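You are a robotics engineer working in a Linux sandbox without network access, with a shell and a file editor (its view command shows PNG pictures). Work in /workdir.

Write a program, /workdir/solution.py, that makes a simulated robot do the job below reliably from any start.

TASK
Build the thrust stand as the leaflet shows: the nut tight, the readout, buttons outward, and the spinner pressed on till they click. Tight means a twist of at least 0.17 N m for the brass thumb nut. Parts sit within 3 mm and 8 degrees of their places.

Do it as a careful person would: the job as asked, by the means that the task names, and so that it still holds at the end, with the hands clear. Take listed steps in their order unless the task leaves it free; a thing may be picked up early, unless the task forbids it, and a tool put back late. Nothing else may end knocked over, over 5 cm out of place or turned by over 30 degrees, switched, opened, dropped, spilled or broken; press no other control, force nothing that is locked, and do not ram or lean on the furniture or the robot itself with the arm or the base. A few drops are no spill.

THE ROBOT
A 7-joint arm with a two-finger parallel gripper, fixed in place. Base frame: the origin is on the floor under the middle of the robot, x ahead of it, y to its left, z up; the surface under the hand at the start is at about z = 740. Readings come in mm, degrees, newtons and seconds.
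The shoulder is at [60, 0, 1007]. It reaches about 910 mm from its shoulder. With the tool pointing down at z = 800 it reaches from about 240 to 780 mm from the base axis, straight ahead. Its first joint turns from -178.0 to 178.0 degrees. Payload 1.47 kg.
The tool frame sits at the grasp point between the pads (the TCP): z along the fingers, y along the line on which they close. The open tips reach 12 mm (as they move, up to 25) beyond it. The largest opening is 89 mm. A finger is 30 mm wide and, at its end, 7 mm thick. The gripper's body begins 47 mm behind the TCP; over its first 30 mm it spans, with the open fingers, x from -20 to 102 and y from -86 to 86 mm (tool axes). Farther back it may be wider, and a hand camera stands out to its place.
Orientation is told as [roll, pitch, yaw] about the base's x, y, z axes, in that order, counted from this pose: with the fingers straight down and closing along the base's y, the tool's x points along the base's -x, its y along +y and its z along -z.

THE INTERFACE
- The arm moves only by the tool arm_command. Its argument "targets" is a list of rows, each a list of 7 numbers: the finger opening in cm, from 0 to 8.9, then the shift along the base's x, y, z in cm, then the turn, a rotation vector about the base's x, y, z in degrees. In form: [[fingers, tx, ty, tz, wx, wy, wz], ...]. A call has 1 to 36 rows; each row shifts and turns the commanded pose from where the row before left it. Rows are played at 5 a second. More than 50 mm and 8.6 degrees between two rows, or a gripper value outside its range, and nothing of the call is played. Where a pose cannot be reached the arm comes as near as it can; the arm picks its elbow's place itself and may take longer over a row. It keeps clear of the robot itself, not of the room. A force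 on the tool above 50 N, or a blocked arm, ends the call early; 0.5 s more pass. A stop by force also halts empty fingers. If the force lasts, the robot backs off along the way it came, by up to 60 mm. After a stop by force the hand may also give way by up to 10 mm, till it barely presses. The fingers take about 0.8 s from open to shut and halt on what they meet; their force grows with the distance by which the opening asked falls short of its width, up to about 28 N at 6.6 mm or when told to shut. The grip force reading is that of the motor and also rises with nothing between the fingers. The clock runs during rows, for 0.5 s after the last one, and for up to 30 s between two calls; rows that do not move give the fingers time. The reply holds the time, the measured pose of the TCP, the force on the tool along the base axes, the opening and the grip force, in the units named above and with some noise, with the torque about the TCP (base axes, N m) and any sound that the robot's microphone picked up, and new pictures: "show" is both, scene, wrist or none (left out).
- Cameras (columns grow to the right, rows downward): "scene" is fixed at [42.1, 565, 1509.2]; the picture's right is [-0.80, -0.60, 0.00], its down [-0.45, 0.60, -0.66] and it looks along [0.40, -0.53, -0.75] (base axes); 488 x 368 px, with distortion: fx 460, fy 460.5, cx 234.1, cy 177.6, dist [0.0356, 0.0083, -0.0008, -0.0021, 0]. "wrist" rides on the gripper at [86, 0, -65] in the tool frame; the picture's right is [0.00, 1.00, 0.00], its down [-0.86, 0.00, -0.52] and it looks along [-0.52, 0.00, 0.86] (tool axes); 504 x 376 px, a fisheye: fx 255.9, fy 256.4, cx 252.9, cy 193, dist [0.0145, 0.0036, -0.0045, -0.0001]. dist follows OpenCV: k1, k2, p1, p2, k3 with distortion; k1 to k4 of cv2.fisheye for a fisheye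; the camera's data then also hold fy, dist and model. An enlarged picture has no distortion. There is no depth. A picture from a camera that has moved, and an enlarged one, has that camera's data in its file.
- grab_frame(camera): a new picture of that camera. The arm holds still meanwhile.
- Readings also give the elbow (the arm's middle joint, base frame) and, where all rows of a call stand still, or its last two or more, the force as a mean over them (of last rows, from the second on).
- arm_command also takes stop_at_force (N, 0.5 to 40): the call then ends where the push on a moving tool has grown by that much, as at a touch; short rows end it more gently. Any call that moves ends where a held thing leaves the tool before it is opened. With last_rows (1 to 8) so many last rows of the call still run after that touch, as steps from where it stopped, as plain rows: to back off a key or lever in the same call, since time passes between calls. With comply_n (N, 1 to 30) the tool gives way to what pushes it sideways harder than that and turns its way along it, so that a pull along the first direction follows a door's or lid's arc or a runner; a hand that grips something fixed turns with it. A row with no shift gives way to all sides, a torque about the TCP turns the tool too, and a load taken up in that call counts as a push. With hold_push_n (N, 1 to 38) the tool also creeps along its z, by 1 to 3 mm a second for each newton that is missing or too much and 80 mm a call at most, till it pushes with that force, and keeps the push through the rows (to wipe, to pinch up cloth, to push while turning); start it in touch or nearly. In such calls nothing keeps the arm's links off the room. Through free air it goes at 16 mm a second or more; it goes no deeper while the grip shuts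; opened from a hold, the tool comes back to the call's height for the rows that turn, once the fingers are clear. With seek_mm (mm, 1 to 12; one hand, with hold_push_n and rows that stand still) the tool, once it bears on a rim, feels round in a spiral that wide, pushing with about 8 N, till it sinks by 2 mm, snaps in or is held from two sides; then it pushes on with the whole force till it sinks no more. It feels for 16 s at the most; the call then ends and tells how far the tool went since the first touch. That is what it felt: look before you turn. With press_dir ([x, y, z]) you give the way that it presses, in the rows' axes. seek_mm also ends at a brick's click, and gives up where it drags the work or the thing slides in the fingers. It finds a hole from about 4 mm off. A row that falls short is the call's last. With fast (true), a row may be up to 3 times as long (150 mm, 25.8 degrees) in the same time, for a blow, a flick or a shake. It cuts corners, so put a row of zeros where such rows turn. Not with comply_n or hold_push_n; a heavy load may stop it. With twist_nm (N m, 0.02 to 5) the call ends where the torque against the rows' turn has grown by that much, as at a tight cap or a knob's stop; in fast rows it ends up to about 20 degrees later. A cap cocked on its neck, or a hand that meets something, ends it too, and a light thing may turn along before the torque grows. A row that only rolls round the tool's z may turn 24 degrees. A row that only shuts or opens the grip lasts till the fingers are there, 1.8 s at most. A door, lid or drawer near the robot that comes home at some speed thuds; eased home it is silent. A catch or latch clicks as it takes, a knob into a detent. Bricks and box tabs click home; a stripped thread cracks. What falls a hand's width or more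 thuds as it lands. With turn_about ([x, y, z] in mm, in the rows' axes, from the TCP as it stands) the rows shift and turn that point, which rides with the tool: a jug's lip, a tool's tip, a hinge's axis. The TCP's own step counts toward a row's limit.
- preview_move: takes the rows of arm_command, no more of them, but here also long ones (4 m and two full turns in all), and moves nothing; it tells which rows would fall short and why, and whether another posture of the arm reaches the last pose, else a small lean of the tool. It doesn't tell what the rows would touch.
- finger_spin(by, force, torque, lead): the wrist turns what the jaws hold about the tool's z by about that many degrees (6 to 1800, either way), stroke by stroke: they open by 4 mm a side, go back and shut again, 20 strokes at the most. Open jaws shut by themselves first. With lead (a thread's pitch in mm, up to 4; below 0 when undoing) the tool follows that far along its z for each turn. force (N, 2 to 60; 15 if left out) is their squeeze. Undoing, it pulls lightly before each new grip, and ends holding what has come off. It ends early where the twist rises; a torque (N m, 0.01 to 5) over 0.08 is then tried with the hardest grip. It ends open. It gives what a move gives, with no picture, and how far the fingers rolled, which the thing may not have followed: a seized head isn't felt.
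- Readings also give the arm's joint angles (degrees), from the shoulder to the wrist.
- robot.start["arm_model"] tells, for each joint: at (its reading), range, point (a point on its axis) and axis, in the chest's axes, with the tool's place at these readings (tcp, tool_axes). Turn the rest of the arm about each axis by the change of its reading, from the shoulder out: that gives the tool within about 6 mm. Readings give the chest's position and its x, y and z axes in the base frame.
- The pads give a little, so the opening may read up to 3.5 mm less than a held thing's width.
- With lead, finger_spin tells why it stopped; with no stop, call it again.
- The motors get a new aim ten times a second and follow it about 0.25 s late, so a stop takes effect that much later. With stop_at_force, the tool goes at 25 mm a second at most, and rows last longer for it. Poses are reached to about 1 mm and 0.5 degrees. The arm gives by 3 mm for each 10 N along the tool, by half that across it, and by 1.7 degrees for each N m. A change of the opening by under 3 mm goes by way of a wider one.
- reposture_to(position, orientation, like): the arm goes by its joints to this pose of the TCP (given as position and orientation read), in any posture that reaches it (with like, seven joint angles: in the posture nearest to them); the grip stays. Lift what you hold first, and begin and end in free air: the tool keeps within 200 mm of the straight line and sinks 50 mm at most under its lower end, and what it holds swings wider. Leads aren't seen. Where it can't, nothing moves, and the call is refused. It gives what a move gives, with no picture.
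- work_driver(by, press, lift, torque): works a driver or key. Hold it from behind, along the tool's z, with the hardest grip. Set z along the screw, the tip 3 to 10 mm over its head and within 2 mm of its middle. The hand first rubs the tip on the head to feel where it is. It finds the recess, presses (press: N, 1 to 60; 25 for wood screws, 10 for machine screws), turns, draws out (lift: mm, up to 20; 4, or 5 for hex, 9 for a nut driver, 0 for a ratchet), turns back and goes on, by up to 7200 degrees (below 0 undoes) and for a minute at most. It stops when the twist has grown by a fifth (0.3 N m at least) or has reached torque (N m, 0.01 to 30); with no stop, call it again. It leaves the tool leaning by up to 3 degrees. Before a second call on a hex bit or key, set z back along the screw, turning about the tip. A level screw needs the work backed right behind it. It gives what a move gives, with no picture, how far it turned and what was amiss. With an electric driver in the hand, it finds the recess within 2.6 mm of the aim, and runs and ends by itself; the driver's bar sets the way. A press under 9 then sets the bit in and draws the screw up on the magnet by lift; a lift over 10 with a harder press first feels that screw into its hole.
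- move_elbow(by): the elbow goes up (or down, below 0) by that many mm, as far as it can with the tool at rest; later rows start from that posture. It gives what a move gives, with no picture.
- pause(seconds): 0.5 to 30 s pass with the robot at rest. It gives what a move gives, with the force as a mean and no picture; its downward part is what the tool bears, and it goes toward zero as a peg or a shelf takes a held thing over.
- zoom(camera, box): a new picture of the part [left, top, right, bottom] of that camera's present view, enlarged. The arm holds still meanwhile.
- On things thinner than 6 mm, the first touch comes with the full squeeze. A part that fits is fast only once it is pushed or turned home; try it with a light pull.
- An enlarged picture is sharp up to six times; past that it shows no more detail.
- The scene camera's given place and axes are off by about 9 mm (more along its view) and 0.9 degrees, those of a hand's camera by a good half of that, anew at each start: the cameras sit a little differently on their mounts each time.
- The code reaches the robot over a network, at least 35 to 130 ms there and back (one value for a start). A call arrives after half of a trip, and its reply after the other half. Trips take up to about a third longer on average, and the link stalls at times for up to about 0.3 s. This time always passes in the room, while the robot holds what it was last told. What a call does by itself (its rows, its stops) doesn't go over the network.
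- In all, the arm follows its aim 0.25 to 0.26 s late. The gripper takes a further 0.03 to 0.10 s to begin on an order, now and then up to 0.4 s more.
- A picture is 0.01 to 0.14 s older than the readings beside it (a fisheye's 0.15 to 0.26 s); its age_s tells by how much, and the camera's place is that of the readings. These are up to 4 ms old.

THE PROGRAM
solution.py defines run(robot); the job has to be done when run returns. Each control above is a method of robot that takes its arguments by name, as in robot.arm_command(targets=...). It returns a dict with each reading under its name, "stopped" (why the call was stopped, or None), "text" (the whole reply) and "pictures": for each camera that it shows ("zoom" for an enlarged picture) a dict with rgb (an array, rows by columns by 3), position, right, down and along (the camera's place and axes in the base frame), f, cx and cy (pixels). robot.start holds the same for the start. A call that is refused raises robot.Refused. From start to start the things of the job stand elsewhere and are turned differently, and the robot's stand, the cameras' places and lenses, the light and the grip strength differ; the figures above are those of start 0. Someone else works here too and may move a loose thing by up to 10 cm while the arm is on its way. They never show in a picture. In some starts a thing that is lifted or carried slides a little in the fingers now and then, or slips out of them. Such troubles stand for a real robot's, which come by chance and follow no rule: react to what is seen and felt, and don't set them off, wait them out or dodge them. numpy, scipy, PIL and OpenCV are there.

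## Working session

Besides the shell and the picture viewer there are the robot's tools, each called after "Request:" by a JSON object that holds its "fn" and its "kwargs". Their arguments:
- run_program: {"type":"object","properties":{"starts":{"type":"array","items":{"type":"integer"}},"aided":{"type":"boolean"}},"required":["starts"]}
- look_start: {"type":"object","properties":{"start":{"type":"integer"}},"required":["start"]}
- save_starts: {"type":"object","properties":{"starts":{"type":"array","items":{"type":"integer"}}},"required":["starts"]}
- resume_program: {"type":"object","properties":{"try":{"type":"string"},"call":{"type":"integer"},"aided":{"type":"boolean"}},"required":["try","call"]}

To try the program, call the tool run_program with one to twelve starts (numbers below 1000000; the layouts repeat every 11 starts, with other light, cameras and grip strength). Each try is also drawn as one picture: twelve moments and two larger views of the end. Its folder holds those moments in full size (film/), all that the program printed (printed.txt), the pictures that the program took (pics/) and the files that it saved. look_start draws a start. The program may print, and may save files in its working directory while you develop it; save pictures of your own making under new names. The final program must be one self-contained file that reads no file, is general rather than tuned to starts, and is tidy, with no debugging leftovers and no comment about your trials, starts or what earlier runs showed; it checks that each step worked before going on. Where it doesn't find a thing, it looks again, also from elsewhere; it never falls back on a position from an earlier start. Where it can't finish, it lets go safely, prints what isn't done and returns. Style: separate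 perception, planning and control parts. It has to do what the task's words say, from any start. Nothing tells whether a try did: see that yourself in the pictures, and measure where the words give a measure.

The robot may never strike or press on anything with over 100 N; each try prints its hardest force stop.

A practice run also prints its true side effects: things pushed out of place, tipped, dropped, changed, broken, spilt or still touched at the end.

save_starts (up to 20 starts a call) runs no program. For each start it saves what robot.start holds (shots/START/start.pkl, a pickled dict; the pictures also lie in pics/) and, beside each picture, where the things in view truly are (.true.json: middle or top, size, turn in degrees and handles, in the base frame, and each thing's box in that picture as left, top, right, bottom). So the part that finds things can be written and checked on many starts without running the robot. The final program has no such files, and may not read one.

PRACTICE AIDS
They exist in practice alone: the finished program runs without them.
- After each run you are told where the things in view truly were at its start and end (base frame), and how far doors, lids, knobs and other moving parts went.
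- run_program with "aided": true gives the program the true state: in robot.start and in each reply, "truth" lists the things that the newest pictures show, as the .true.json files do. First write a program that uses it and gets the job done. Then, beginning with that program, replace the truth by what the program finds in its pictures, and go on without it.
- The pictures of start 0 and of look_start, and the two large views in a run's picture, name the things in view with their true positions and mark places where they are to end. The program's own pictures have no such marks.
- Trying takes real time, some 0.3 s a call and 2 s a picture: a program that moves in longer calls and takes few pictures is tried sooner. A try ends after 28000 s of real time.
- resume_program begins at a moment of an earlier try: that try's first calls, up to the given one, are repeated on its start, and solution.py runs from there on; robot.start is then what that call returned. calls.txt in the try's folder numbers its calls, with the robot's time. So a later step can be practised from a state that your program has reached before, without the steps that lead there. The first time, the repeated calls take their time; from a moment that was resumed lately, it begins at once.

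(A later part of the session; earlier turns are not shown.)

```bash
cd /workdir; cut -c1-220 runs/016_start6/log.txt
```

```text
[   0     0 #0] overlook 1
[   3     3 #2] twisted [  85.8  -36.5  -56.3  108.3  -29.8   93.5 -146.5]
[   6     7 #3] REPOSTURE [  6.5 -14.9  -0.3 110.6  -0.3  84.3   0.5]
[  11    10 #6] overlook 10
[  76    66 #48]  flat 0.71 [891.2 310.5 733.3  -0.   -0.  -83. ]
[ 117   100 #72] calib [641.3 218.5 747.8  -0.    0.  -87.7] [-4.3  1.  -5.3  0.6 -0.2  0. ] [0.66 0.66 0.68 0.66 0.69 0.66] [52, 56, 60, 64, 68, 72]
[ 121   100 #72]  flat 0.8 [671.8 220.  747.8   0.    0.  -87.5]
[ 126   100 #72]  sight propeller 0.67 [738.6  43.  753.2  -0.   -0.  107.5] 6
[ 128   100 #72]  sight motor post 0.65 [676.3 342.6 748.8   0.   -0.   54.4] 6
[ 138   100 #72]  sight readout 0.6 [811.1 372.9 765.7 165.    5.8 -69.7] 6
[ 144   100 #72]  sight motor 0.46 [609.   21.  747.8  -0.    0.   62.3] 6
[ 146   100 #72]  sight spinner 0.66 [541.2 313.5 747.8   4.1   2.1   0.2] 6
[ 147   100 #72]  sight thumb nut 0.57 [756.5 441.2 748.5  -0.    0.   -0.2] 6
[ 200   100 #72]  sight load cell 0.47 [ 530.8  384.6  747.4   -0.    -0.  -156. ] 6
[ 235   142 #80] inspect readout [805.3 372.3 747.7 -15.3   5.1 -69.9] [0.82 0.83] [76, 80] 
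[ 251   155 #88] inspect thumb nut [756.  441.9 747.8  -0.    0.   -0.5] [0.68 0.64] [84, 88] 
[ 252   155 #88] move readout DOWN [681.4   0.2 747.8   0.    0.    0. ] 60 78.0 tilt 37 53 at [ 0. -9. 26.]
[ 264   167 #93]  confirm True [805.3 372.3 747.7 -15.4   5.1 -69.8] [0.82 0.82 0.84]
[ 267   171 #94]    feel False err [0.76 1.2  0.7 ] F [0.3, 0.6, 0.1] w 78.1 
[ 270   172 #95]    shut 60.2 25.8 [-0.4, 0.8, -0.3] [28. 71. -4. 52.  7. 19.  4.]
[ 298   183 #101]  held  101 0.8 0.73 shift [0.04 0.03 0.08] turn [ 0.22 -1.43 -0.12]
[ 306   188 #103]    feel True  F [1.0, 0.2, 0.7] w 60.2 
[ 327   205 #113] inspect readout [681.7   1.7 747.8  -0.   -0.    0.1] [0.8 0.8] [109, 113] 
[ 342   215 #121] inspect motor [609.6  20.9 747.8  -0.    0.   62.6] [0.64 0.61] [117, 121] 
[ 356   228 #129] inspect propeller [739.6  43.  751.7  -0.   -0.  107.4] [0.69 0.67] [125, 129] 
[ 357   228 #129] move readout FIT 38 56.0 tilt 0 0 at [ 0.  0. 29.]
[ 364   234 #133]  confirm True [681.6   1.6 747.8  -0.   -0.    0.2] [0.77 0.81 0.64]
[ 367   238 #134]    feel False err [-0.22  0.59 -0.3 ] F [-0.4, -0.1, -0.5] w 55.7 
[ 369   239 #135]    shut 37.9 25.5 [-0.4, 0.5, 0.3] [ 7. 43. -9. 88.  8. 50. -5.]
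[ 384   248 #140]  base [641.1 218.2 747.8   0.   -0.  -87.6] [-0.2 -0.3] 0.57
[ 386   248 #141]  held  141 0.72 0.65 shift [-0.1   0.04 -0.51] turn [-0.2   0.3   0.56]
[ 391   250 #142]    start off [ 0.18 -0.75  9.5 ] [ 41.  36. -21.  96.  16.  51. 101.]
[ 395   252 #143]    feel True  F [-0.9, 0.7, -0.1] w 37.9 off [ 1.18 -0.25  4.5 ]
[ 402   256 #145]    push (9.0, 7)  F [2.4, 2.1, 1.1] w 37.9 off [ 0.17 -0.2   0.3 ]
[ 409   258 #146]    note  snap [40.3, 38.1, -20.5, 95.6, 16.7, 49.5, 100.4] 37.9 [607.4, 236.1, 793.4]
[ 414   260 #147]    push (27.0, 10)  F [0.7, 0.3, 5.7] w 37.9 off [-0.22 -0.25 -5.7 ]
[ 432   274 #157] inspect readout [606.1 236.8 765.8   0.   -0.  -87.8] [0.78 0.83] [153, 157] [0.25 0.56 0.   0.18]
[ 432   274 #157] ACCEPT readout
[ 447   286 #165] inspect load cell [ 529.7  383.4  747.8    0.     0.  -155.8] [0.7  0.71] [161, 165] 
[ 462   298 #173] inspect spinner [541.1 312.1 747.8  -0.   -0.    0.3] [0.73 0.7 ] [169, 173] 
[ 465   298 #173] move load cell FIT 22 40.0 tilt 0 0 at [-24.   0.  30.]
[ 473   306 #177]  confirm False [ 529.7  383.4  747.8    0.     0.  -155.8] 0.05
[ 473   306 #177] TROUBLE it is no longer where it was bring advance
[ 511   332 #190] inspect load cell FAILED [ 529.7  383.4  747.8    0.     0.  -155.8] 0.07 [182, 186, 190]
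[ 511   332 #190] overlook 4
[ 540   358 #207]  sight load cell 0.59 [ 584.9  390.8  749.1    0.    -0.  -156.9] 195
[ 556   372 #215] inspect load cell [ 584.8  390.6  747.8   -0.     0.  -156.8] [0.71 0.65] [211, 215] 
[ 571   386 #223] inspect motor post [675.4 343.3 747.8   0.   -0.   55. ] [0.68 0.65] [219, 223] 
[ 573   386 #223] move load cell FIT 22 40.0 tilt 0 0 at [-24.   0.  30.]
[ 580   394 #227]  confirm True [ 584.8  390.5  747.8   -0.    -0.  -156.9] [0.71 0.65 0.72]
[ 584   398 #228]    feel False err [ 0.7  -0.58  1.29] F [-0.1, 0.4, -0.2] w 40.2 
[ 587   399 #229]    shut 22.1 26.0 [1.2, -1.1, 0.3] [38. 54. -4. 67.  3. 59. 11.]
[ 609   410 #235]  base [641.1 218.7 747.8   0.    0.  -87.7] [-0.06  0.49] 0.49
[ 611   410 #236]  held  236 0.55 0.53 shift [-0.02 -0.12 -0.16] turn [ 0.19 -0.1   0.38]
[ 615   412 #237]    start off [-0.15  0.29 38.22] [ 22.  43.   2.  76.  -1.  62. -69.]
[ 625   417 #238]    feel True  F [-1.0, 0.6, 0.3] w 22.1 off [0.15 0.09 0.42]
[ 641   432 #248] inspect load cell [663.3 227.8 776.1  -0.   -0.  -88. ] [0.75 0.75] [244, 248] [0.58 0.27 0.   0.38]
[ 641   432 #248] ACCEPT load cell
[ 653   445 #256] inspect thumb nut [755.9 442.  747.8  -0.    0.   -0.9] [0.69 0.61] [252, 256] 
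[ 654   445 #256] move thumb nut DOWN [542.3 434.6 747.8  -0.    0.   12. ] 24 42.0 tilt 30 30 at [-1. -1. 31.]
[ 663   454 #260]  confirm True [755.8 442.1 747.8  -0.    0.   -1.3] [0.68 0.61 0.76]
[ 666   458 #261]    feel False err [-0.95  0.48 -0.6 ] F [-0.6, -0.7, 0.4] w 42.3 
[ 669   460 #262]    shut 24.0 25.8 [0.2, 0.7, 0.3] [35. 72. -6. 46.  4. 32.  4.]
[ 683   468 #267]  held  267 0.67 0.65 shift [-0.02  0.13  0.03] turn [ 0.18 -0.59  0.1 ]
[ 690   473 #269]    feel True  F [0.4, 0.9, 0.7] w 24.0 
[ 705   488 #279] inspect thumb nut [541.6 433.8 747.8   0.    0.   12.1] [0.66 0.43] [275, 279] 
[ 706   488 #279] move thumb nut FIT 24 42.0 tilt 0 0 at [ 0.  0. 29.]
[ 714   497 #283]  confirm True [541.6 433.7 747.8   0.    0.   12. ] [0.66 0.44 0.66]
[ 716   501 #284]    feel False err [ 0.84 -1.09  0.75] F [0.6, 0.1, -0.5] w 41.7 
[ 718   502 #285]    shut 22.0 25.7 [0.0, 0.5, 0.2] [ 34.  48.  10.  79.  -9.  54. -55.]
[ 732   510 #290]  base [641.  218.6 747.8   0.   -0.  -87.7] [-0.08 -0.14] 0.6
[ 734   510 #291]  held  291 0.58 0.58 shift [-0.02  0.12 -0.02] turn [-0.01 -0.35  0.  ]
[ 736   512 #292]    start off [-0.41 -0.28 12.69] [ 27.  43.  -6.  75.   4.  62. -12.]
[ 739   514 #293]    feel True  F [-0.2, -0.6, -0.3] w 22.0 off [0.19 0.02 5.89]
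[ 746   518 #295]    push (9.0, 7)  F [-0.4, 0.5, 2.6] w 22.0 off [-0.18  0.01 -0.1 ]
[ 762   532 #305] inspect thumb nut [661.5 259.4 801.9  -0.   -0.  -57.5] [0.65 0.55] [301, 305] [0.12 6.13 0.   0.  ]
[ 772   544 #309]    feel False err [ 1.34 -0.4  -1.19] F [-0.3, 0.0, 0.4] w 36.7 
[ 868   607 #310]    spin False  F [0.2, 0.2, 0.8] w 35.9 
[ 954   666 #311]    spin False  F [-0.5, -0.9, 0.9] w 36.8 
[ 987   690 #312]    note the twist at the wrist rose to the torque asked for None [31.5, 45.7, -12.2, 74.9, 10.3, 60.5, 100.7] 36.5 [662.2, 258.9, 825.3]
[ 987   690 #312]    spin True  F [0.3, -0.3, 1.3] w 36.5 
[1000   705 #322] inspect thumb nut [661.6 259.5 795.7   0.    0.  -57.5] [0.6  0.63] [318, 322] [ 0.25 -0.09  0.    0.  ]
[1000   705 #322] ACCEPT thumb nut
[1011   716 #330] inspect load cell [663.1 227.5 775.7  -0.    0.  -88. ] [0.69 0.66] [326, 330] [ 0.42 -0.05  0.    0.36]
[1024   730 #338] inspect motor post [675.5 343.2 747.8   0.    0.   53.5] [0.6  0.72] [334, 338] 
[1025   730 #338] move motor post FIT 22 40.0 tilt 0 0 at [ 0.  0. 56.]
[1031   737 #342]  confirm True [675.5 343.2 747.8   0.    0.   53.9] [0.6  0.72 0.72]
[1033   740 #343]    feel False err [-0.52  0.74 -0.2 ] F [-0.1, -0.4, -0.3] w 39.9 
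[1035   742 #344]    shut 22.1 26.0 [0.2, 0.1, 1.9] [ 25.  61.   9.  50.  -8.  69. -22.]
[1050   753 #350]  base [641.5 218.6 747.8   0.   -0.  -87.7] [ 0.49 -0.01] 0.49
[1052   753 #351]  held  351 0.58 0.57 shift [0.02 0.1  0.05] turn [-0.09  0.09  0.11]
[1054   755 #352]    start off [ 0.09  0.35 15.86] [16. 38.  2. 80. -1. 62. 16.]
[1057   757 #353]    feel True  F [-0.3, 1.2, -0.7] w 22.1 off [-0.01  0.15  9.46]
[1065   761 #355]    push (9.0, 9)  F [1.9, 1.2, 1.1] w 22.1 off [-0.3   0.15 -0.04]
[1079   775 #365] inspect motor post [664.  195.3 795.8   0.    0.    1. ] [0.68 0.66] [361, 365] [0.21 0.11 0.   0.91]
[1079   775 #365] ACCEPT motor post
[1092   786 #373] inspect motor [609.5  20.9 747.8   0.   -0.   62.5] [0.63 0.6 ] [369, 373] 
[1092   786 #373] move motor FIT 30 48.0 tilt 0 0 at [ 0.  0. 28.]
[1102   795 #377]  confirm True [609.5  20.9 747.8   0.   -0.   62.5] [0.63 0.61 0.69]
[1105   799 #378]    feel False err [-1.01  0.67 -0.39] F [0.6, 0.1, 0.3] w 48.4 
[1108   801 #379]    shut 29.8 25.8 [-0.3, -0.3, 0.1] [ -17.   32.   21.  109.  -16.   42. -139.]
[1128   811 #385]  base [641.9 218.8 747.8   0.   -0.  -87.7] [0.45 0.23] 0.53
[1131   811 #386]  held  386 0.57 0.55 shift [ 0.01  0.04 -0.24] turn [-0.03 -0.71 -0.03]
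[1134   813 #387]    start off [-0.27 -0.17 14.23] [  3.  38.  21.  78. -14.  67. -65.]
[1140   816 #388]    feel True  F [-1.4, 0.5, -0.3] w 29.8 off [0.93 0.23 0.13]
[1156   830 #398] inspect motor [665.  195.3 855.8   0.   -0.    0.9] [0.69 0.69] [394, 398] [ 0.96 -0.    0.    0.19]
[1156   830 #398] ACCEPT motor
[1170   842 #406] inspect propeller [739.7  42.8 751.8   0.    0.  107.3] [0.67 0.69] [402, 406] 
[1170   842 #406] move propeller FIT 14.8 32.8 tilt 0 0 at [ 0.  0. 27.]
[1181   852 #410]  confirm True [739.7  42.8 751.7   0.   -0.  107.3] [0.67 0.69 0.71]
[1185   856 #411]    feel False err [-0.47  0.77 -0.8 ] F [0.5, -0.3, 0.1] w 33.1 
[1187   857 #412]    shut 15.2 26.2 [0.9, 0.0, 0.0] [ -8.  57.  20.  65. -19.  61. -95.]
[1204   867 #418]  base [641.7 218.8 747.8   0.   -0.  -87.7] [-0.21  0.01] 0.47
[1207   867 #419]  held  419 0.53 0.53 shift [ 0.02 -0.12 -0.11] turn [-0.08  0.28  0.09]
[1209   870 #420]    start off [-0.    0.27 23.75] [ -1.  38.  29.  72. -18.  75. -65.]
[1214   872 #421]    feel True  F [-0.2, 0.4, 1.3] w 15.2 off [ 1.5  -0.13 17.85]
[1223   876 #423]    push (9.0, 11)  F [0.7, 0.6, 2.6] w 14.6 off [ 1.44  0.27 17.65]
[1228   878 #425]  held  425 0.54 0.53 shift [ 0.01 -0.11 -0.33] turn [-0.06  0.32  0.03]
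[1231   880 #426]    start off [-0.16  0.17 22.95] [ -1.  38.  29.  72. -18.  74. -65.]
[1234   882 #427]    feel True  F [-0.7, 0.4, -1.0] w 14.6 off [ 0.04  0.27 17.55]
[1244   886 #429]    push (9.0, 11)  F [0.1, -0.3, -0.4] w 14.6 off [-0.36  0.67 -0.25]
[1259   900 #439] inspect propeller [664.7 195.3 893.2   0.    0.   90.4] [0.67 0.61] [435, 439] [ 0.31 -0.39  0.    1.97]
[1259   900 #439] ACCEPT propeller
[1283   922 #451] inspect motor [664.9 195.5 855.6   0.   -0.    1.2] [0.49 0.36 0.42] [443, 447, 451] [ 0.89 -0.27  0.    0.12]
[1298   935 #459] inspect spinner [540.9 312.1 747.8  -0.   -0.    0.8] [0.75 0.7 ] [455, 459] 
[1298   935 #459] move spinner FIT 20 38.0 tilt 0 0 at [ 0.  0. 27.]
[1306   942 #464]  confirm True [540.9 312.2 747.8   0.   -0.    1. ] [0.75 0.69 0.69]
[1308   946 #465]    feel False err [-0.42  0.73  0.9 ] F [-1.0, -0.2, -0.2] w 37.9 
[1310   947 #466]    shut 20.5 25.9 [0.6, -0.2, -0.6] [  11.   37.   25.  102.  -21.   45. -135.]
[1327   958 #472]  base [641.6 218.5 747.8   0.   -0.  -87.7] [-0.14 -0.29] 0.56
[1329   958 #473]  held  473 0.46 0.26 shift [-0.01  0.48 -1.12] turn [ 0.16 -0.75  0.  ]
[1332   960 #474]    start off [ 0.08  0.16 11.92] [ 12.  34.   8.  74.  -5.  71. -12.]
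[1337   963 #475]    feel True  F [-0.5, -0.5, 1.8] w 20.5 off [ 0.68 -0.54  0.32]
[1355   977 #485] inspect spinner [ 664.8  195.2  905.1   -0.     0.  -147.3] [0.7  0.68] [481, 485] [0.29 1.28 0.   0.  ]
[1355   977 #485] PRESS_HOME spinner
[1365   988 #489]    feel False err [-1.07  1.65  1.43] F [0.2, 0.5, -0.2] w 0.0 
[1368   990 #490]    feel False err [-0.47  0.95  4.53] F [0.0, 0.3, 4.2] w 0.0 
[1382  1003 #499] inspect spinner [ 665.   195.3  905.1    0.    -0.  -147.6] [0.69 0.71] [495, 499] [0.2  1.37 0.   0.  ]
[1382  1003 #499] PRESS_HOME spinner
[1390  1012 #503]    feel False err [ 0.92  0.08 -0.36] F [0.1, 0.7, 0.8] w 0.0 
[1393  1014 #504]    feel True  F [0.2, 0.0, 0.9] w 0.0 
[1400  1017 #505]    note  snap [5.5, 34.7, 17.9, 73.1, -10.7, 71.7, -68.7] 0.0 [669.7, 195.3, 953.1]
[1403  1018 #506]    push (33.0, 10)  F [0.3, 0.3, 3.4] w 0.0 
[1419  1031 #515] inspect spinner [ 664.8  195.5  903.6    0.    -0.  -148.4] [0.71 0.7 ] [511, 515] [ 0.12 -0.15  0.    0.  ]
[1419  1031 #515] ACCEPT spinner
[1420  1031 #515] inspect propeller FAILED [664.7 195.3 893.2   0.    0.   90.4] 0.7 []
[1420  1031 #515] overlook 4
[1434  1043 #524]  sight propeller 0.15 [631.9 131.7 753.    9.   -7.7  88. ] 520
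[1436  1043 #524]  sight propeller 0.15 [631.9 131.7 753.    9.   -7.7  88. ] 520
[1436  1043 #524] inspect propeller FAILED [631.9 131.7 753.    9.   -7.7  88. ] 0.05 []
[1438  1043 #524]  sight propeller 0.11 [639.5 270.7 744.5 -10.   15.   98. ] 520
[1438  1043 #524] inspect propeller FAILED [664.9 195.5 893.3   0.   -0.  -87.7] 0.02 []
[1438  1043 #524] overlook 10
[1509  1102 #565]  sight propeller 0.15 [684.8 216.6 752.9   7.8 -17.3 111.9] 529
[1513  1102 #565]  sight propeller 0.15 [684.8 216.6 752.9   7.8 -17.3 111.9] 529
[1514  1102 #565] inspect propeller FAILED [684.8 216.6 752.9   7.8 -17.3 111.9] 0.04 []
[1517  1102 #565]  sight propeller 0.15 [684.8 216.6 752.9   7.8 -17.3 111.9] 529
[1518  1102 #565] inspect propeller FAILED [684.8 216.6 752.9   7.8 -17.3 111.9] 0.04 []
[1521  1102 #565]  sight propeller 0.15 [684.8 216.6 752.9   7.8 -17.3 111.9] 529
[1522  1102 #565] inspect propeller FAILED [684.8 216.6 752.9   7.8 -17.3 111.9] 0.04 []
[1523  1102 #565] inspect propeller FAILED [664.9 195.5 893.3   0.   -0.  -87.7] 0.04 []
[1523  1102 #565] overlook 11
[1608  1172 #609]  sight propeller 0.28 [693.  228.  752.2  -0.   -0.   99. ] 569
[1609  1172 #609] inspect propeller FAILED [693.  228.  752.2  -0.   -0.   99. ] 0.72 []
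[1612  1172 #609]  sight propeller 0.28 [693.  228.  752.2  -0.   -0.   99. ] 569
[1612  1172 #609] inspect propeller FAILED [693.  228.  752.2  -0.   -0.   99. ] 0.33 []
[1615  1172 #609]  sight propeller 0.28 [693.  228.  752.2  -0.   -0.   99. ] 569
[1616  1172 #609] inspect propeller FAILED [693.  228.  752.2  -0.   -0.   99. ] 0.33 []
[1616  1172 #609] inspect propeller FAILED [664.9 195.5 893.3   0.   -0.  -87.7] 0.33 []
```

View /workdir/runs/016_start6/film.png

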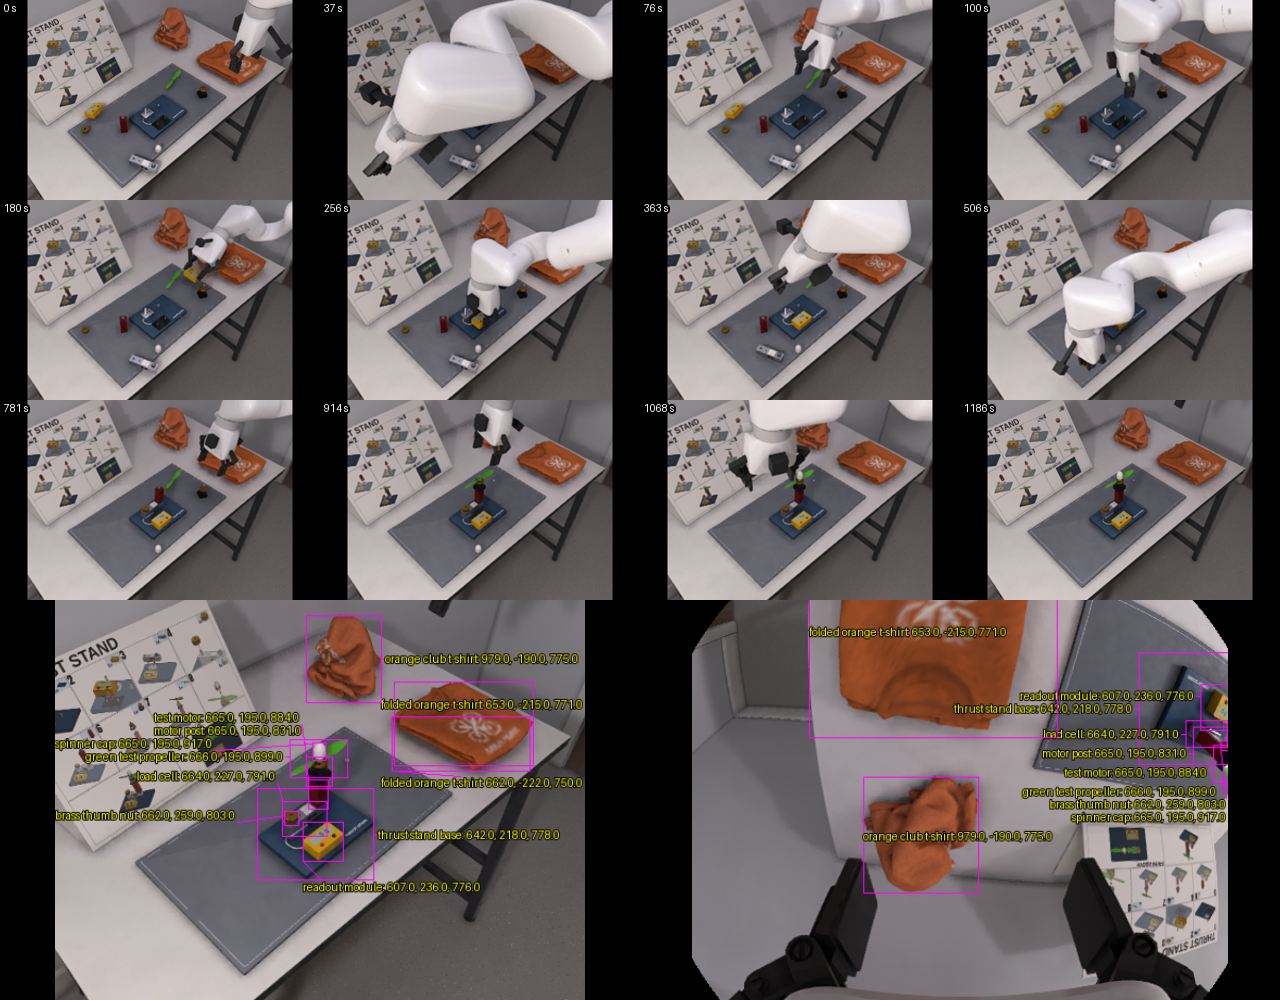

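```bash
cd /workdir; cut -c1-200 runs/016_start1/log.txt
```

```text
[   0     0 #0] overlook 1
[   7     5 #4] overlook 10
[  72    58 #45]  flat 0.76 [785.  147.4 739.9  -0.    0.  -98.3]
[ 110    93 #69] calib [528.3 181.8 747.8   0.   -0.  -91.9] [-1.8 -1.2  2.7 -0.7  0.4 -0.8] [0.68 0.69 0.71 0.68 0.73 0.67] [49, 53, 57, 61, 65, 69]
[ 112    93 #69]  flat 0.75 [558.4 181.9 747.8  -0.    0.  -92.2]
[ 116    93 #69]  sight propeller 0.65 [611.1  -1.6 750.9   0.   -0.  103.5] 4
[ 119    93 #69]  sight motor post 0.52 [637.5 425.7 751.1   0.    0.   46.5] 4
[ 135    93 #69]  sight readout 0.54 [ 430.8  430.5  770.7 -180.     0.   -76.5] 4
[ 141    93 #69]  sight motor 0.43 [687.3 -61.7 746.9  -0.   -0.   29. ] 4
[ 151    93 #69]  sight spinner 0.37 [402.2 126.9 755.  -11.    8.2  -0.5] 4
[ 152    93 #69]  sight thumb nut 0.59 [720.9 301.3 739.7   0.   -0.    0.1] 4
[ 198    93 #69]  sight load cell 0.45 [ 413.6  133.4  745.5    9.9    9.5 -134.6] 4
[ 232   134 #77] inspect readout [432.4 430.8 747.8   0.    0.  -76.4] [0.83 0.67] [73, 77] 
[ 233   134 #77] move readout FIT 38 56.0 tilt 0 0 at [ 0.  0. 29.]
[ 243   144 #81]  confirm True [432.1 430.7 747.8   0.    0.  -76.4] [0.77 0.8  0.74]
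[ 246   148 #82]    feel False err [-0.45  0.24  0.05] F [-0.3, 0.8, 0.1] w 56.0 
[ 249   149 #83]    shut 38.2 27.3 [0.0, 0.7, 0.5] [ 35.  34.  16. 104. -13.  43. -46.]
[ 253   152 #84] TROUBLE it has slipped in the fingers pick bring
[ 256   156 #86] overlook 4
[ 291   174 #103]  sight readout 0.62 [438.1 432.4 748.1   0.   -0.  -78.9] 91
[ 309   188 #111] inspect readout [437.7 431.7 747.8   0.    0.  -79. ] [0.76 0.77] [107, 111] 
[ 309   188 #111] move readout FIT 38 56.0 tilt 0 0 at [ 0.  0. 29.]
[ 319   197 #115]  confirm True [437.9 431.7 747.8   0.    0.  -78.8] [0.76 0.73 0.62]
[ 323   201 #116]    feel False err [-0.09  0.46 -0.81] F [-0.4, 0.4, 0.0] w 55.5 
[ 326   203 #117]    shut 37.9 27.8 [0.2, 0.3, 0.0] [ 58.  35. -11. 102.   9.  44. 122.]
[ 338   210 #121]    note stopped in row 2: the held thing left the tool; the commanded pose is now the measured one None [45.4, 14.9, -20.6, 125.4, 7.5, 40.8, 111.6] 0.0 [494.1, 203.4, 822.2]
[ 338   210 #121] TROUBLE stopped in row 2: the held thing left the tool; the commanded pose is now the measured one go fit
[ 360   225 #131] inspect readout FAILED [495.  203.  765.3   0.   -0.  -91.9] 0.11 [127, 131]
[ 360   225 #131] overlook 4
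[ 384   242 #140]  sight readout 0.52 [ 455.1  204.3  763.6 -180.    -0.   -92. ] 136
[ 385   242 #140]  sight spinner 0.46 [ 212.3 -219.   754.9   90.   -81.   -45.3] 136
[ 430   278 #152] inspect readout [461.9 205.  759.   33.9   0.3 -92. ] [0.77 0.79 0.84] [144, 148, 152] 
[ 447   291 #160] inspect load cell [ 414.3  133.7  747.7   10.2    9.7 -134.7] [0.73 0.66] [156, 160] 
[ 448   291 #160] move readout FIT 38 56.0 tilt 34 0 at [ 0.  0. 31.]
[ 458   300 #164]  confirm True [462.4 205.  759.3  35.8   0.  -91.8] [0.82 0.85 0.61]
[ 462   305 #165]    feel True  F [-0.3, -0.6, -0.2] w 55.4 
[ 466   308 #167]    shut 37.8 28.2 [-0.3, 0.0, -0.6] [  15.    8.   14.  145. -106.   20.   42.]
[ 478   315 #172]  base [528.5 181.8 747.8   0.    0.  -91.9] [ 0.2  -0.06] 0.6
[ 480   315 #173]  held  173 0.72 0.6 shift [-0.19 -0.42  0.06] turn [-0.05 -0.02 -0.22]
[ 484   318 #174]    start off [ 0.51  0.06 10.15] [  9.  16.  17. 125.  -8.  40. -58.]
[ 488   319 #175]    feel True  F [0.3, -0.4, 0.1] w 37.8 off [0.41 0.16 3.95]
[ 495   323 #177]    push (9.0, 7)  F [3.7, 0.7, -1.1] w 37.8 off [0.28 0.15 0.95]
[ 501   325 #178]    note  snap [8.3, 17.8, 16.7, 124.9, -7.5, 38.6, -57.9] 37.8 [497.0, 202.9, 801.9]
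[ 504   327 #179]    push (27.0, 10)  F [0.7, -0.2, 5.3] w 37.8 off [-0.09  0.16 -4.45]
[ 521   342 #189] inspect readout [495.  203.1 766.    0.    0.  -91.4] [0.79 0.83] [185, 189] [0.24 0.73 0.   0.53]
[ 521   342 #189] ACCEPT readout
[ 534   353 #197] inspect load cell [ 414.1  133.8  747.4   10.3    9.7 -134.6] [0.65 0.69] [193, 197] 
[ 536   353 #197] move load cell FIT 22 40.0 tilt 14 0 at [-24.   0.  30.]
[ 543   360 #201]  confirm True [ 414.2  133.9  747.4   10.2    9.7 -134.7] [0.65 0.69 0.71]
[ 547   364 #202]    feel False err [-0.64  1.23 -0.38] F [0.0, -1.1, 0.0] w 39.7 
[ 550   366 #203]    shut 22.1 27.7 [0.5, 1.3, 0.7] [  8.   4.  12. 154. -31.  11.   6.]
[ 569   373 #208]  base [528.3 181.4 747.8   0.    0.  -91.8] [-0.2  -0.36] 0.56
[ 571   373 #209]  held  209 0.61 0.5 shift [-0.07 -0.45 -0.5 ] turn [-0.09 -0.24 -0.08]
[ 575   376 #210]    start off [-0.75  0.45 37.7 ] [  9.  22.  16. 111.  -8.  48. -59.]
[ 586   380 #211]    feel True  F [4.0, -0.2, -1.3] w 22.1 off [-0.09  0.35  9.1 ]
[ 596   384 #213]    push (9.0, 9)  F [2.0, 1.6, 2.3] w 22.1 off [-0.12  0.56  0.21]
[ 613   398 #223] inspect load cell [550.3 188.5 776.   -0.    0.  -91.5] [0.75 0.71] [219, 223] [0.28 0.21 0.   0.3 ]
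[ 613   398 #223] ACCEPT load cell
[ 628   411 #231] inspect thumb nut [720.7 300.1 739.8  -0.   -0.    0.4] [0.63 0.77] [227, 231] 
[ 629   411 #231] move thumb nut DOWN [446.  386.3 747.8  -0.    0.   45. ] 24 42.0 tilt 8 7 at [-3.  0. 29.]
[ 637   419 #235]  confirm True [720.6 300.2 739.8  -0.   -0.    0.6] [0.61 0.77 0.67]
[ 639   423 #236]    feel False err [-0.5  -1.49 -1.35] F [-0.7, -0.4, -0.6] w 41.7 
[ 641   424 #237]    shut 22.1 27.4 [0.0, 0.5, 1.1] [ 32.  62. -12.  58.   9.  54.  22.]
[ 654   433 #242]  held  242 0.56 0.42 shift [ 0.05 -0.39 -0.54] turn [-0.08 -0.31 -0.01]
[ 661   438 #244]    feel True  F [0.1, -0.5, 0.8] w 22.1 
[ 678   452 #254] inspect thumb nut [446.  385.1 747.8   0.    0.   45. ] [0.71 0.7 ] [250, 254] 
[ 678   452 #254] move thumb nut FIT 24 42.0 tilt 0 0 at [ 0.  0. 29.]
[ 689   462 #258]  confirm True [446.1 385.  747.8   0.   -0.   45. ] [0.71 0.7  0.66]
[ 692   466 #259]    feel False err [-0.99 -0.84 -0.82] F [-0.4, 0.3, 1.3] w 41.9 
[ 694   467 #260]    shut 23.6 28.0 [0.8, 1.1, 0.3] [ 40.  29.   5. 111.  -4.  40. -58.]
[ 705   475 #265]  base [528.3 181.4 747.8   0.   -0.  -91.9] [ 0.04 -0.04] 0.64
[ 708   475 #266]  held  266 0.64 0.44 shift [-0.04 -0.41 -0.64] turn [-0.01  1.01  0.  ]
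[ 710   478 #267]    start off [-0.34 -0.22 11.47] [ 34.  22. -10. 111.   5.  48.  -7.]
[ 713   480 #268]    feel True  F [0.7, 0.5, 0.9] w 23.6 off [ 0.48 -0.17 -0.03]
[ 729   494 #278] inspect thumb nut [551.9 220.7 802.1  -0.   -0.   -0. ] [0.68 0.69] [274, 278] [0.31 6.24 0.   0.  ]
[ 734   502 #282]    feel False err [ 0.04  0.76 -1.26] F [0.4, 0.4, 0.0] w 35.3 
[ 832   564 #283]    spin False  F [0.0, -0.4, 0.4] w 34.3 
[ 943   639 #284]    note the twist at the wrist rose to the torque asked for None [39.3, 23.7, -16.4, 111.9, 9.0, 44.6, 80.4] 34.3 [552.8, 220.2, 825.0]
[ 943   639 #284]    spin True  F [-0.6, 0.0, 0.3] w 34.3 
[ 958   653 #294] inspect thumb nut [551.9 220.5 795.8   0.    0.   -0.2] [0.69 0.69] [290, 294] [ 0.28 -0.05  0.    0.  ]
[ 958   653 #294] ACCEPT thumb nut
[ 970   664 #302] inspect load cell [550.3 188.4 775.8  -0.    0.  -91.5] [0.67 0.69] [298, 302] [ 0.4  -0.02  0.    0.3 ]
[ 982   676 #310] inspect motor post [639.2 424.4 747.8  -0.    0.   46.1] [0.72 0.58] [306, 310] 
[ 984   676 #310] move motor post DOWN [466.  385.6 747.8   0.    0.   43.5] 22 40.0 tilt 7 7 at [-2.  0. 60.]
[ 990   683 #314]  confirm True [638.9 424.5 747.8  -0.   -0.   46.1] [0.7  0.59 0.7 ]
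[ 992   687 #315]    feel False err [ 1.    0.13 -0.63] F [-0.4, -0.7, 0.2] w 39.5 
[ 993   689 #316]    shut 22.0 28.2 [0.1, 0.9, 0.1] [ 37.  55.  -2.  62.   3.  55. -12.]
[1003   696 #321]  held  321 0.58 0.41 shift [ 0.1  -0.47 -0.94] turn [-0.13 -0.14 -0.07]
[1008   701 #323]    feel True  F [-0.8, -0.7, 0.7] w 22.0 
[1022   716 #333] inspect motor post [466.4 386.8 747.8   0.    0.   44. ] [0.71 0.72] [329, 333] 
[1022   716 #333] move motor post FIT 22 40.0 tilt 0 0 at [ 0.  0. 60.]
[1027   720 #337]  confirm True [466.5 386.9 747.8   0.    0.   44.1] [0.72 0.71 0.66]
[1029   724 #338]    feel False err [0.56 0.63 0.04] F [0.2, 0.7, -0.2] w 39.6 
[1031   726 #339]    shut 22.1 27.8 [0.5, 0.0, -0.4] [ 55.  30. -13. 105.   9.  46.  84.]
[1043   735 #345]  base [527.7 181.6 747.8   0.   -0.  -91.9] [-0.67  0.27] 0.59
[1045   735 #346]  held  346 0.65 0.51 shift [ 0.02 -0.42 -0.1 ] turn [-0.6   0.01  0.04]
[1047   738 #347]    start off [-0.54 -0.04 15.25] [ 36.  16. -19. 114.   7.  51.  15.]
[1052   740 #348]    feel True  F [-1.0, 0.1, 0.6] w 22.1 off [-0.13 -0.16  0.05]
[1068   755 #358] inspect motor post [549.3 156.3 795.7  -0.    0.   88.9] [0.68 0.73] [354, 358] [ 0.17 -0.07  0.    0.5 ]
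[1068   755 #358] ACCEPT motor post
[1081   767 #366] inspect motor [686.6 -62.8 747.8  -0.    0.   29.5] [0.68 0.67] [362, 366] 
[1095   778 #374] inspect propeller [611.   -1.9 751.6  -0.   -0.  103.2] [0.63 0.68] [370, 374] 
[1095   778 #374] move motor FIT 30 48.0 tilt 0 0 at [ 0.  0. 28.]
[1110   793 #379]  confirm True [686.7 -62.9 747.8  -0.    0.   29.8] [0.68 0.69 0.52]
[1114   797 #380]    feel False err [-0.04 -1.65 -0.04] F [-0.5, -0.3, 0.1] w 47.8 
[1116   798 #381]    shut 30.0 27.3 [-0.8, 0.7, 0.7] [  3.  45. -12.  85.  11.  51. 139.]
[1121   800 #382] TROUBLE it has slipped in the fingers pick bring
[1138   816 #392] inspect motor post [549.6 156.3 795.7   0.   -0.   88.3] [0.6 0.6] [388, 392] [ 0.25 -0.11  0.    0.2 ]
[1138   816 #392] overlook 4
[1169   835 #409]  sight motor 0.24 [687.7 -64.5 751.1   0.    0.   30. ] 397
[1175   835 #409]  sight motor 0.24 [687.7 -64.5 751.1   0.    0.   30. ] 397
[1199   859 #417] inspect motor [687.1 -64.3 747.8  -0.    0.   29.9] [0.66 0.66] [413, 417] 
[1200   859 #417] move motor FIT 30 48.0 tilt 0 0 at [ 0.  0. 28.]
[1209   866 #421]  confirm True [687.  -64.3 747.8  -0.    0.   30.2] [0.65 0.66 0.63]
[1212   870 #422]    feel False err [ 0.44  1.12 -0.33] F [0.4, -0.5, 0.4] w 48.0 
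[1215   872 #423]    shut 30.0 27.8 [-0.1, -0.4, -0.3] [ -22.   46.   21.   85.  -19.   52. -115.]
[1232   880 #428]  base [527.8 181.5 747.8   0.   -0.  -92. ] [ 0.13 -0.18] 0.5
[1235   880 #429]  held  429 0.57 0.41 shift [-0.01 -0.5  -0.67] turn [ 0.05 -0.99 -0.13]
[1238   883 #430]    start off [ 0.36  0.55 14.12] [ -8.  14.  28. 113.  -8.  55. -65.]
[1241   884 #431]    feel True  F [0.2, 0.2, 0.8] w 30.0 off [ 1.51  0.05 10.22]
[1249   888 #433]    push (9.0, 9)  F [-0.7, 0.4, -0.7] w 30.0 off [-0.49 -0.05  9.52]
[1253   890 #435]  held  435 0.55 0.39 shift [-0.01 -0.5  -0.68] turn [ 0.06 -1.   -0.13]
[1256   892 #436]    start off [ 0.6  -0.05 15.33] [ -8.  14.  27. 113.  -8.  55. -65.]
[1259   894 #437]    feel True  F [0.4, -0.2, 0.6] w 30.0 off [ 0.55  0.55 10.13]
[1268   898 #439]    push (9.0, 9)  F [-0.7, 0.1, 0.8] w 30.0 off [-0.45 -0.55 10.23]
[1272   900 #441]  held  441 0.55 0.4 shift [-0.01 -0.48 -0.67] turn [ 0.04 -0.97 -0.15]
[1275   902 #442]    start off [-0.14  1.16 15.33] [ -8.  14.  27. 113.  -8.  55. -64.]
[1278   903 #443]    feel True  F [-0.6, -1.2, 0.1] w 30.0 off [-0.64  0.46 10.03]
[1286   907 #445]    push (9.0, 9)  F [-0.1, 0.3, 1.1] w 30.0 off [-1.59 -0.44 10.33]
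[1291   909 #447]  held  447 0.56 0.4 shift [-0.01 -0.47 -0.68] turn [ 0.03 -0.98 -0.16]
[1294   911 #448]    start off [-0.69  0.09 15.63] [ -8.  14.  27. 113.  -8.  55. -65.]
[1299   914 #449]    feel True  F [-1.0, -0.5, -0.4] w 30.0 off [-0.59  0.29  0.23]
[1316   928 #459] inspect motor [549.8 156.3 855.7   0.    0.   -1.5] [0.67 0.63] [455, 459] [0.22 0.04 0.   0.29]
[1316   928 #459] ACCEPT motor
[1329   940 #467] inspect propeller [611.1  -1.8 751.8   0.   -0.  103.1] [0.63 0.71] [463, 467] 
[1329   940 #467] move propeller FIT 14.8 32.8 tilt 0 0 at [ 0.  0. 27.]
[1336   945 #471]  confirm True [611.2  -1.7 751.7  -0.    0.  103.1] [0.62 0.7  0.73]
[1340   949 #472]    feel False err [0.07 2.37 0.17] F [-0.9, -0.6, -0.5] w 32.5 
[1341   950 #473]    shut 14.9 27.6 [0.0, 0.0, -0.4] [  1.  30.  -1. 109.   1.  41.  76.]
[1357   960 #479]  base [528.3 181.5 747.8   0.   -0.  -91.9] [0.47 0.04] 0.54
[1359   960 #480]  held  480 0.59 0.42 shift [-0.02 -0.61 -0.72] turn [0.14 0.28 0.33]
[1362   963 #481]    start off [ 0.77  0.92 22.6 ] [ 12.  10.   6. 109.  -1.  61. 110.]
[1368   966 #482]    feel True  F [0.6, 0.8, -0.2] w 14.9 off [ 0.82 -0.38  0.3 ]
[1383   981 #492] inspect propeller [550.  156.4 893.4   0.    0.   89.6] [0.66 0.56] [488, 492] [ 0.23 -0.08  0.    1.44]
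[1383   981 #492] ACCEPT propeller
[1411  1003 #504] inspect motor [549.8 156.5 855.8  -0.    0.   -1.3] [0.54 0.37 0.37] [496, 500, 504] [0.19 0.09 0.   0.42]
[1427  1019 #513] inspect spinner FAILED [ 212.3 -219.   754.9   90.   -81.   -45.3] 0.01 [509, 513]
[1427  1019 #513] overlook 4
[1458  1044 #534]  sight spinner 0.32 [107.   19.2 752.   90.  -89.9  17.7] 519
[1477  1064 #542]    SHORT t: 1063.8 position: [114.9, -78.2, 885.7] orientation: [-0.3, -24.8, 89.0] wrist_force: [0.1, -0.2, 0.2] torque: [0.03, 0.01, 0.01] gripper_width: 88.7 grasp_force: 0.0 join
[1486  1070 #545]    SHORT t: 1069.9 position: [114.2, -79.1, 895.6] orientation: [-0.1, -24.8, 89.0] wrist_force: [-0.1, -0.7, -0.4] torque: [0.05, -0.04, 0.0] gripper_width: 88.7 grasp_force: 0.0 jo
[1493  1077 #547]    SHORT t: 1076.7 position: [188.6, 29.5, 894.7] orientation: [0.2, 20.4, 88.4] wrist_force: [0.8, 0.7, -0.7] torque: [0.01, -0.01, -0.02] gripper_width: 88.7 grasp_force: 0.1 joint
[1494  1078 #548]    SHORT t: 1077.5 position: [188.7, 29.5, 893.1] orientation: [0.5, 20.3, 88.4] wrist_force: [-1.0, 0.7, -0.4] torque: [0.0, -0.02, 0.02] gripper_width: 88.7 grasp_force: 0.1 joint 
[1494  1078 #548] TROUBLE the arm did not get there go look
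[1496  1079 #549]    SHORT t: 1079.2 position: [188.7, 29.8, 895.1] orientation: [0.4, 20.3, 88.4] wrist_force: [1.3, 0.6, 0.1] torque: [0.0, -0.01, 0.01] gripper_width: 88.7 grasp_force: 0.0 joint an
[1497  1080 #550]    SHORT t: 1080.0 position: [186.4, 30.0, 895.0] orientation: [0.4, 20.3, 87.9] wrist_force: [0.2, 0.1, -0.4] torque: [-0.01, -0.02, 0.04] gripper_width: 88.7 grasp_force: 0.1 joint
[1498  1081 #551]    SHORT t: 1080.8 position: [186.4, 30.0, 895.0] orientation: [0.4, 20.3, 87.9] wrist_force: [0.0, 0.6, -0.3] torque: [-0.03, -0.03, 0.02] gripper_width: 88.7 grasp_force: 0.0 joint
[1498  1081 #551] TROUBLE the arm did not get there go look
[1511  1090 #556] inspect spinner FAILED [107.   19.2 752.   90.  -89.9  17.7] 0.25 [539, 544, 556]
[1515  1090 #556]  sight spinner 0.1 [ 345.5 -343.7  745.3   -0.     0.     0.7] 519
[1515  1090 #556] overlook 10
[1591  1151 #598]  sight spinner 0.44 [ 550.6 -506.8  747.2   90.   -78.7 -109.1] 562
[1610  1167 #606] inspect spinner FAILED [ 550.6 -506.8  747.2   90.   -78.7 -109.1] 0.14 [602, 606]
[1613  1167 #606]  sight spinner 0.38 [ 560.4 -113.7  742.7  -17.7    8.7   -0.5] 562
[1631  1184 #614] inspect spinner [ 562.7 -114.2  739.8   -0.     0.    -0.4] [0.62 0.65] [610, 614] 
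[1632  1184 #614] move spinner FIT 20 38.0 tilt 0 0 at [ 0.  0. 27.]
[1643  1194 #618]  confirm True [ 562.8 -114.3  739.8   -0.     0.    -0.4] [0.62 0.65 0.67]
[1646  1198 #619]    feel False err [-0.84  0.34  0.05] F [-1.1, 0.3, -0.1] w 37.8 
[1647  1199 #620]    shut 19.1 27.4 [0.0, -0.7, 0.8] [ 25.  34. -40. 117.  32.  41.  56.]
[1664  1210 #626]  base [528.1 181.7 747.8   0.   -0.  -91.9] [-0.21  0.17] 0.57
[1666  1210 #627]  held  627 0.51 0.51 shift [-0.03 -0.36 -0.31] turn [ 0.01 -0.37 -0.  ]
[1669  1213 #628]    start off [-0.12  0.67 12.04] [ 54.  12. -39. 109.   9.  62.  14.]
[1674  1215 #629]    feel True  F [-0.4, -0.9, 1.6] w 19.1 off [0.18 0.08 0.24]
[1676  1216 #630]    note  snap [53.4, 12.8, -38.4, 110.1, 9.2, 59.9, 12.9] 30.7 [550.7, 156.3, 932.7]
[1692  1229 #639] inspect spinner [549.8 156.9 905.5  -0.    0.   88.3] [0.62 0.73] [635, 639] [0.42 1.56 0.   0.  ]
[1692  1229 #639] PRESS_HOME spinner
[1699  1237 #643]    feel False err [ 0.45 -1.11  0.24] F [0.6, 0.9, 0.3] w 0.0 
[1702  1239 #644]    feel True  F [-0.6, 0.3, 0.9] w 0.0 
[1711  1243 #646]    push (33.0, 10)  F [0.3, -0.2, 2.2] w 0.0 
[1728  1256 #655] inspect spinner [549.6 156.8 905.3   0.    0.   89. ] [0.73 0.65] [651, 655] [0.38 1.28 0.   0.  ]
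[1728  1256 #655] ACCEPT spinner
[1742  1267 #663] inspect propeller [549.3 157.1 893.1   0.    0.   89.4] [0.65 0.65] [659, 663] [ 0.77 -0.37  0.    1.24]
[1746  1272 #665] twisted [ 84.8 -16.2 -51.7 103.5 -20.6  95.5 137.3]
[1749  1275 #666] REPOSTURE [ 17.8 -15.    0.2 110.7  -0.1  84.2   0. ]
```

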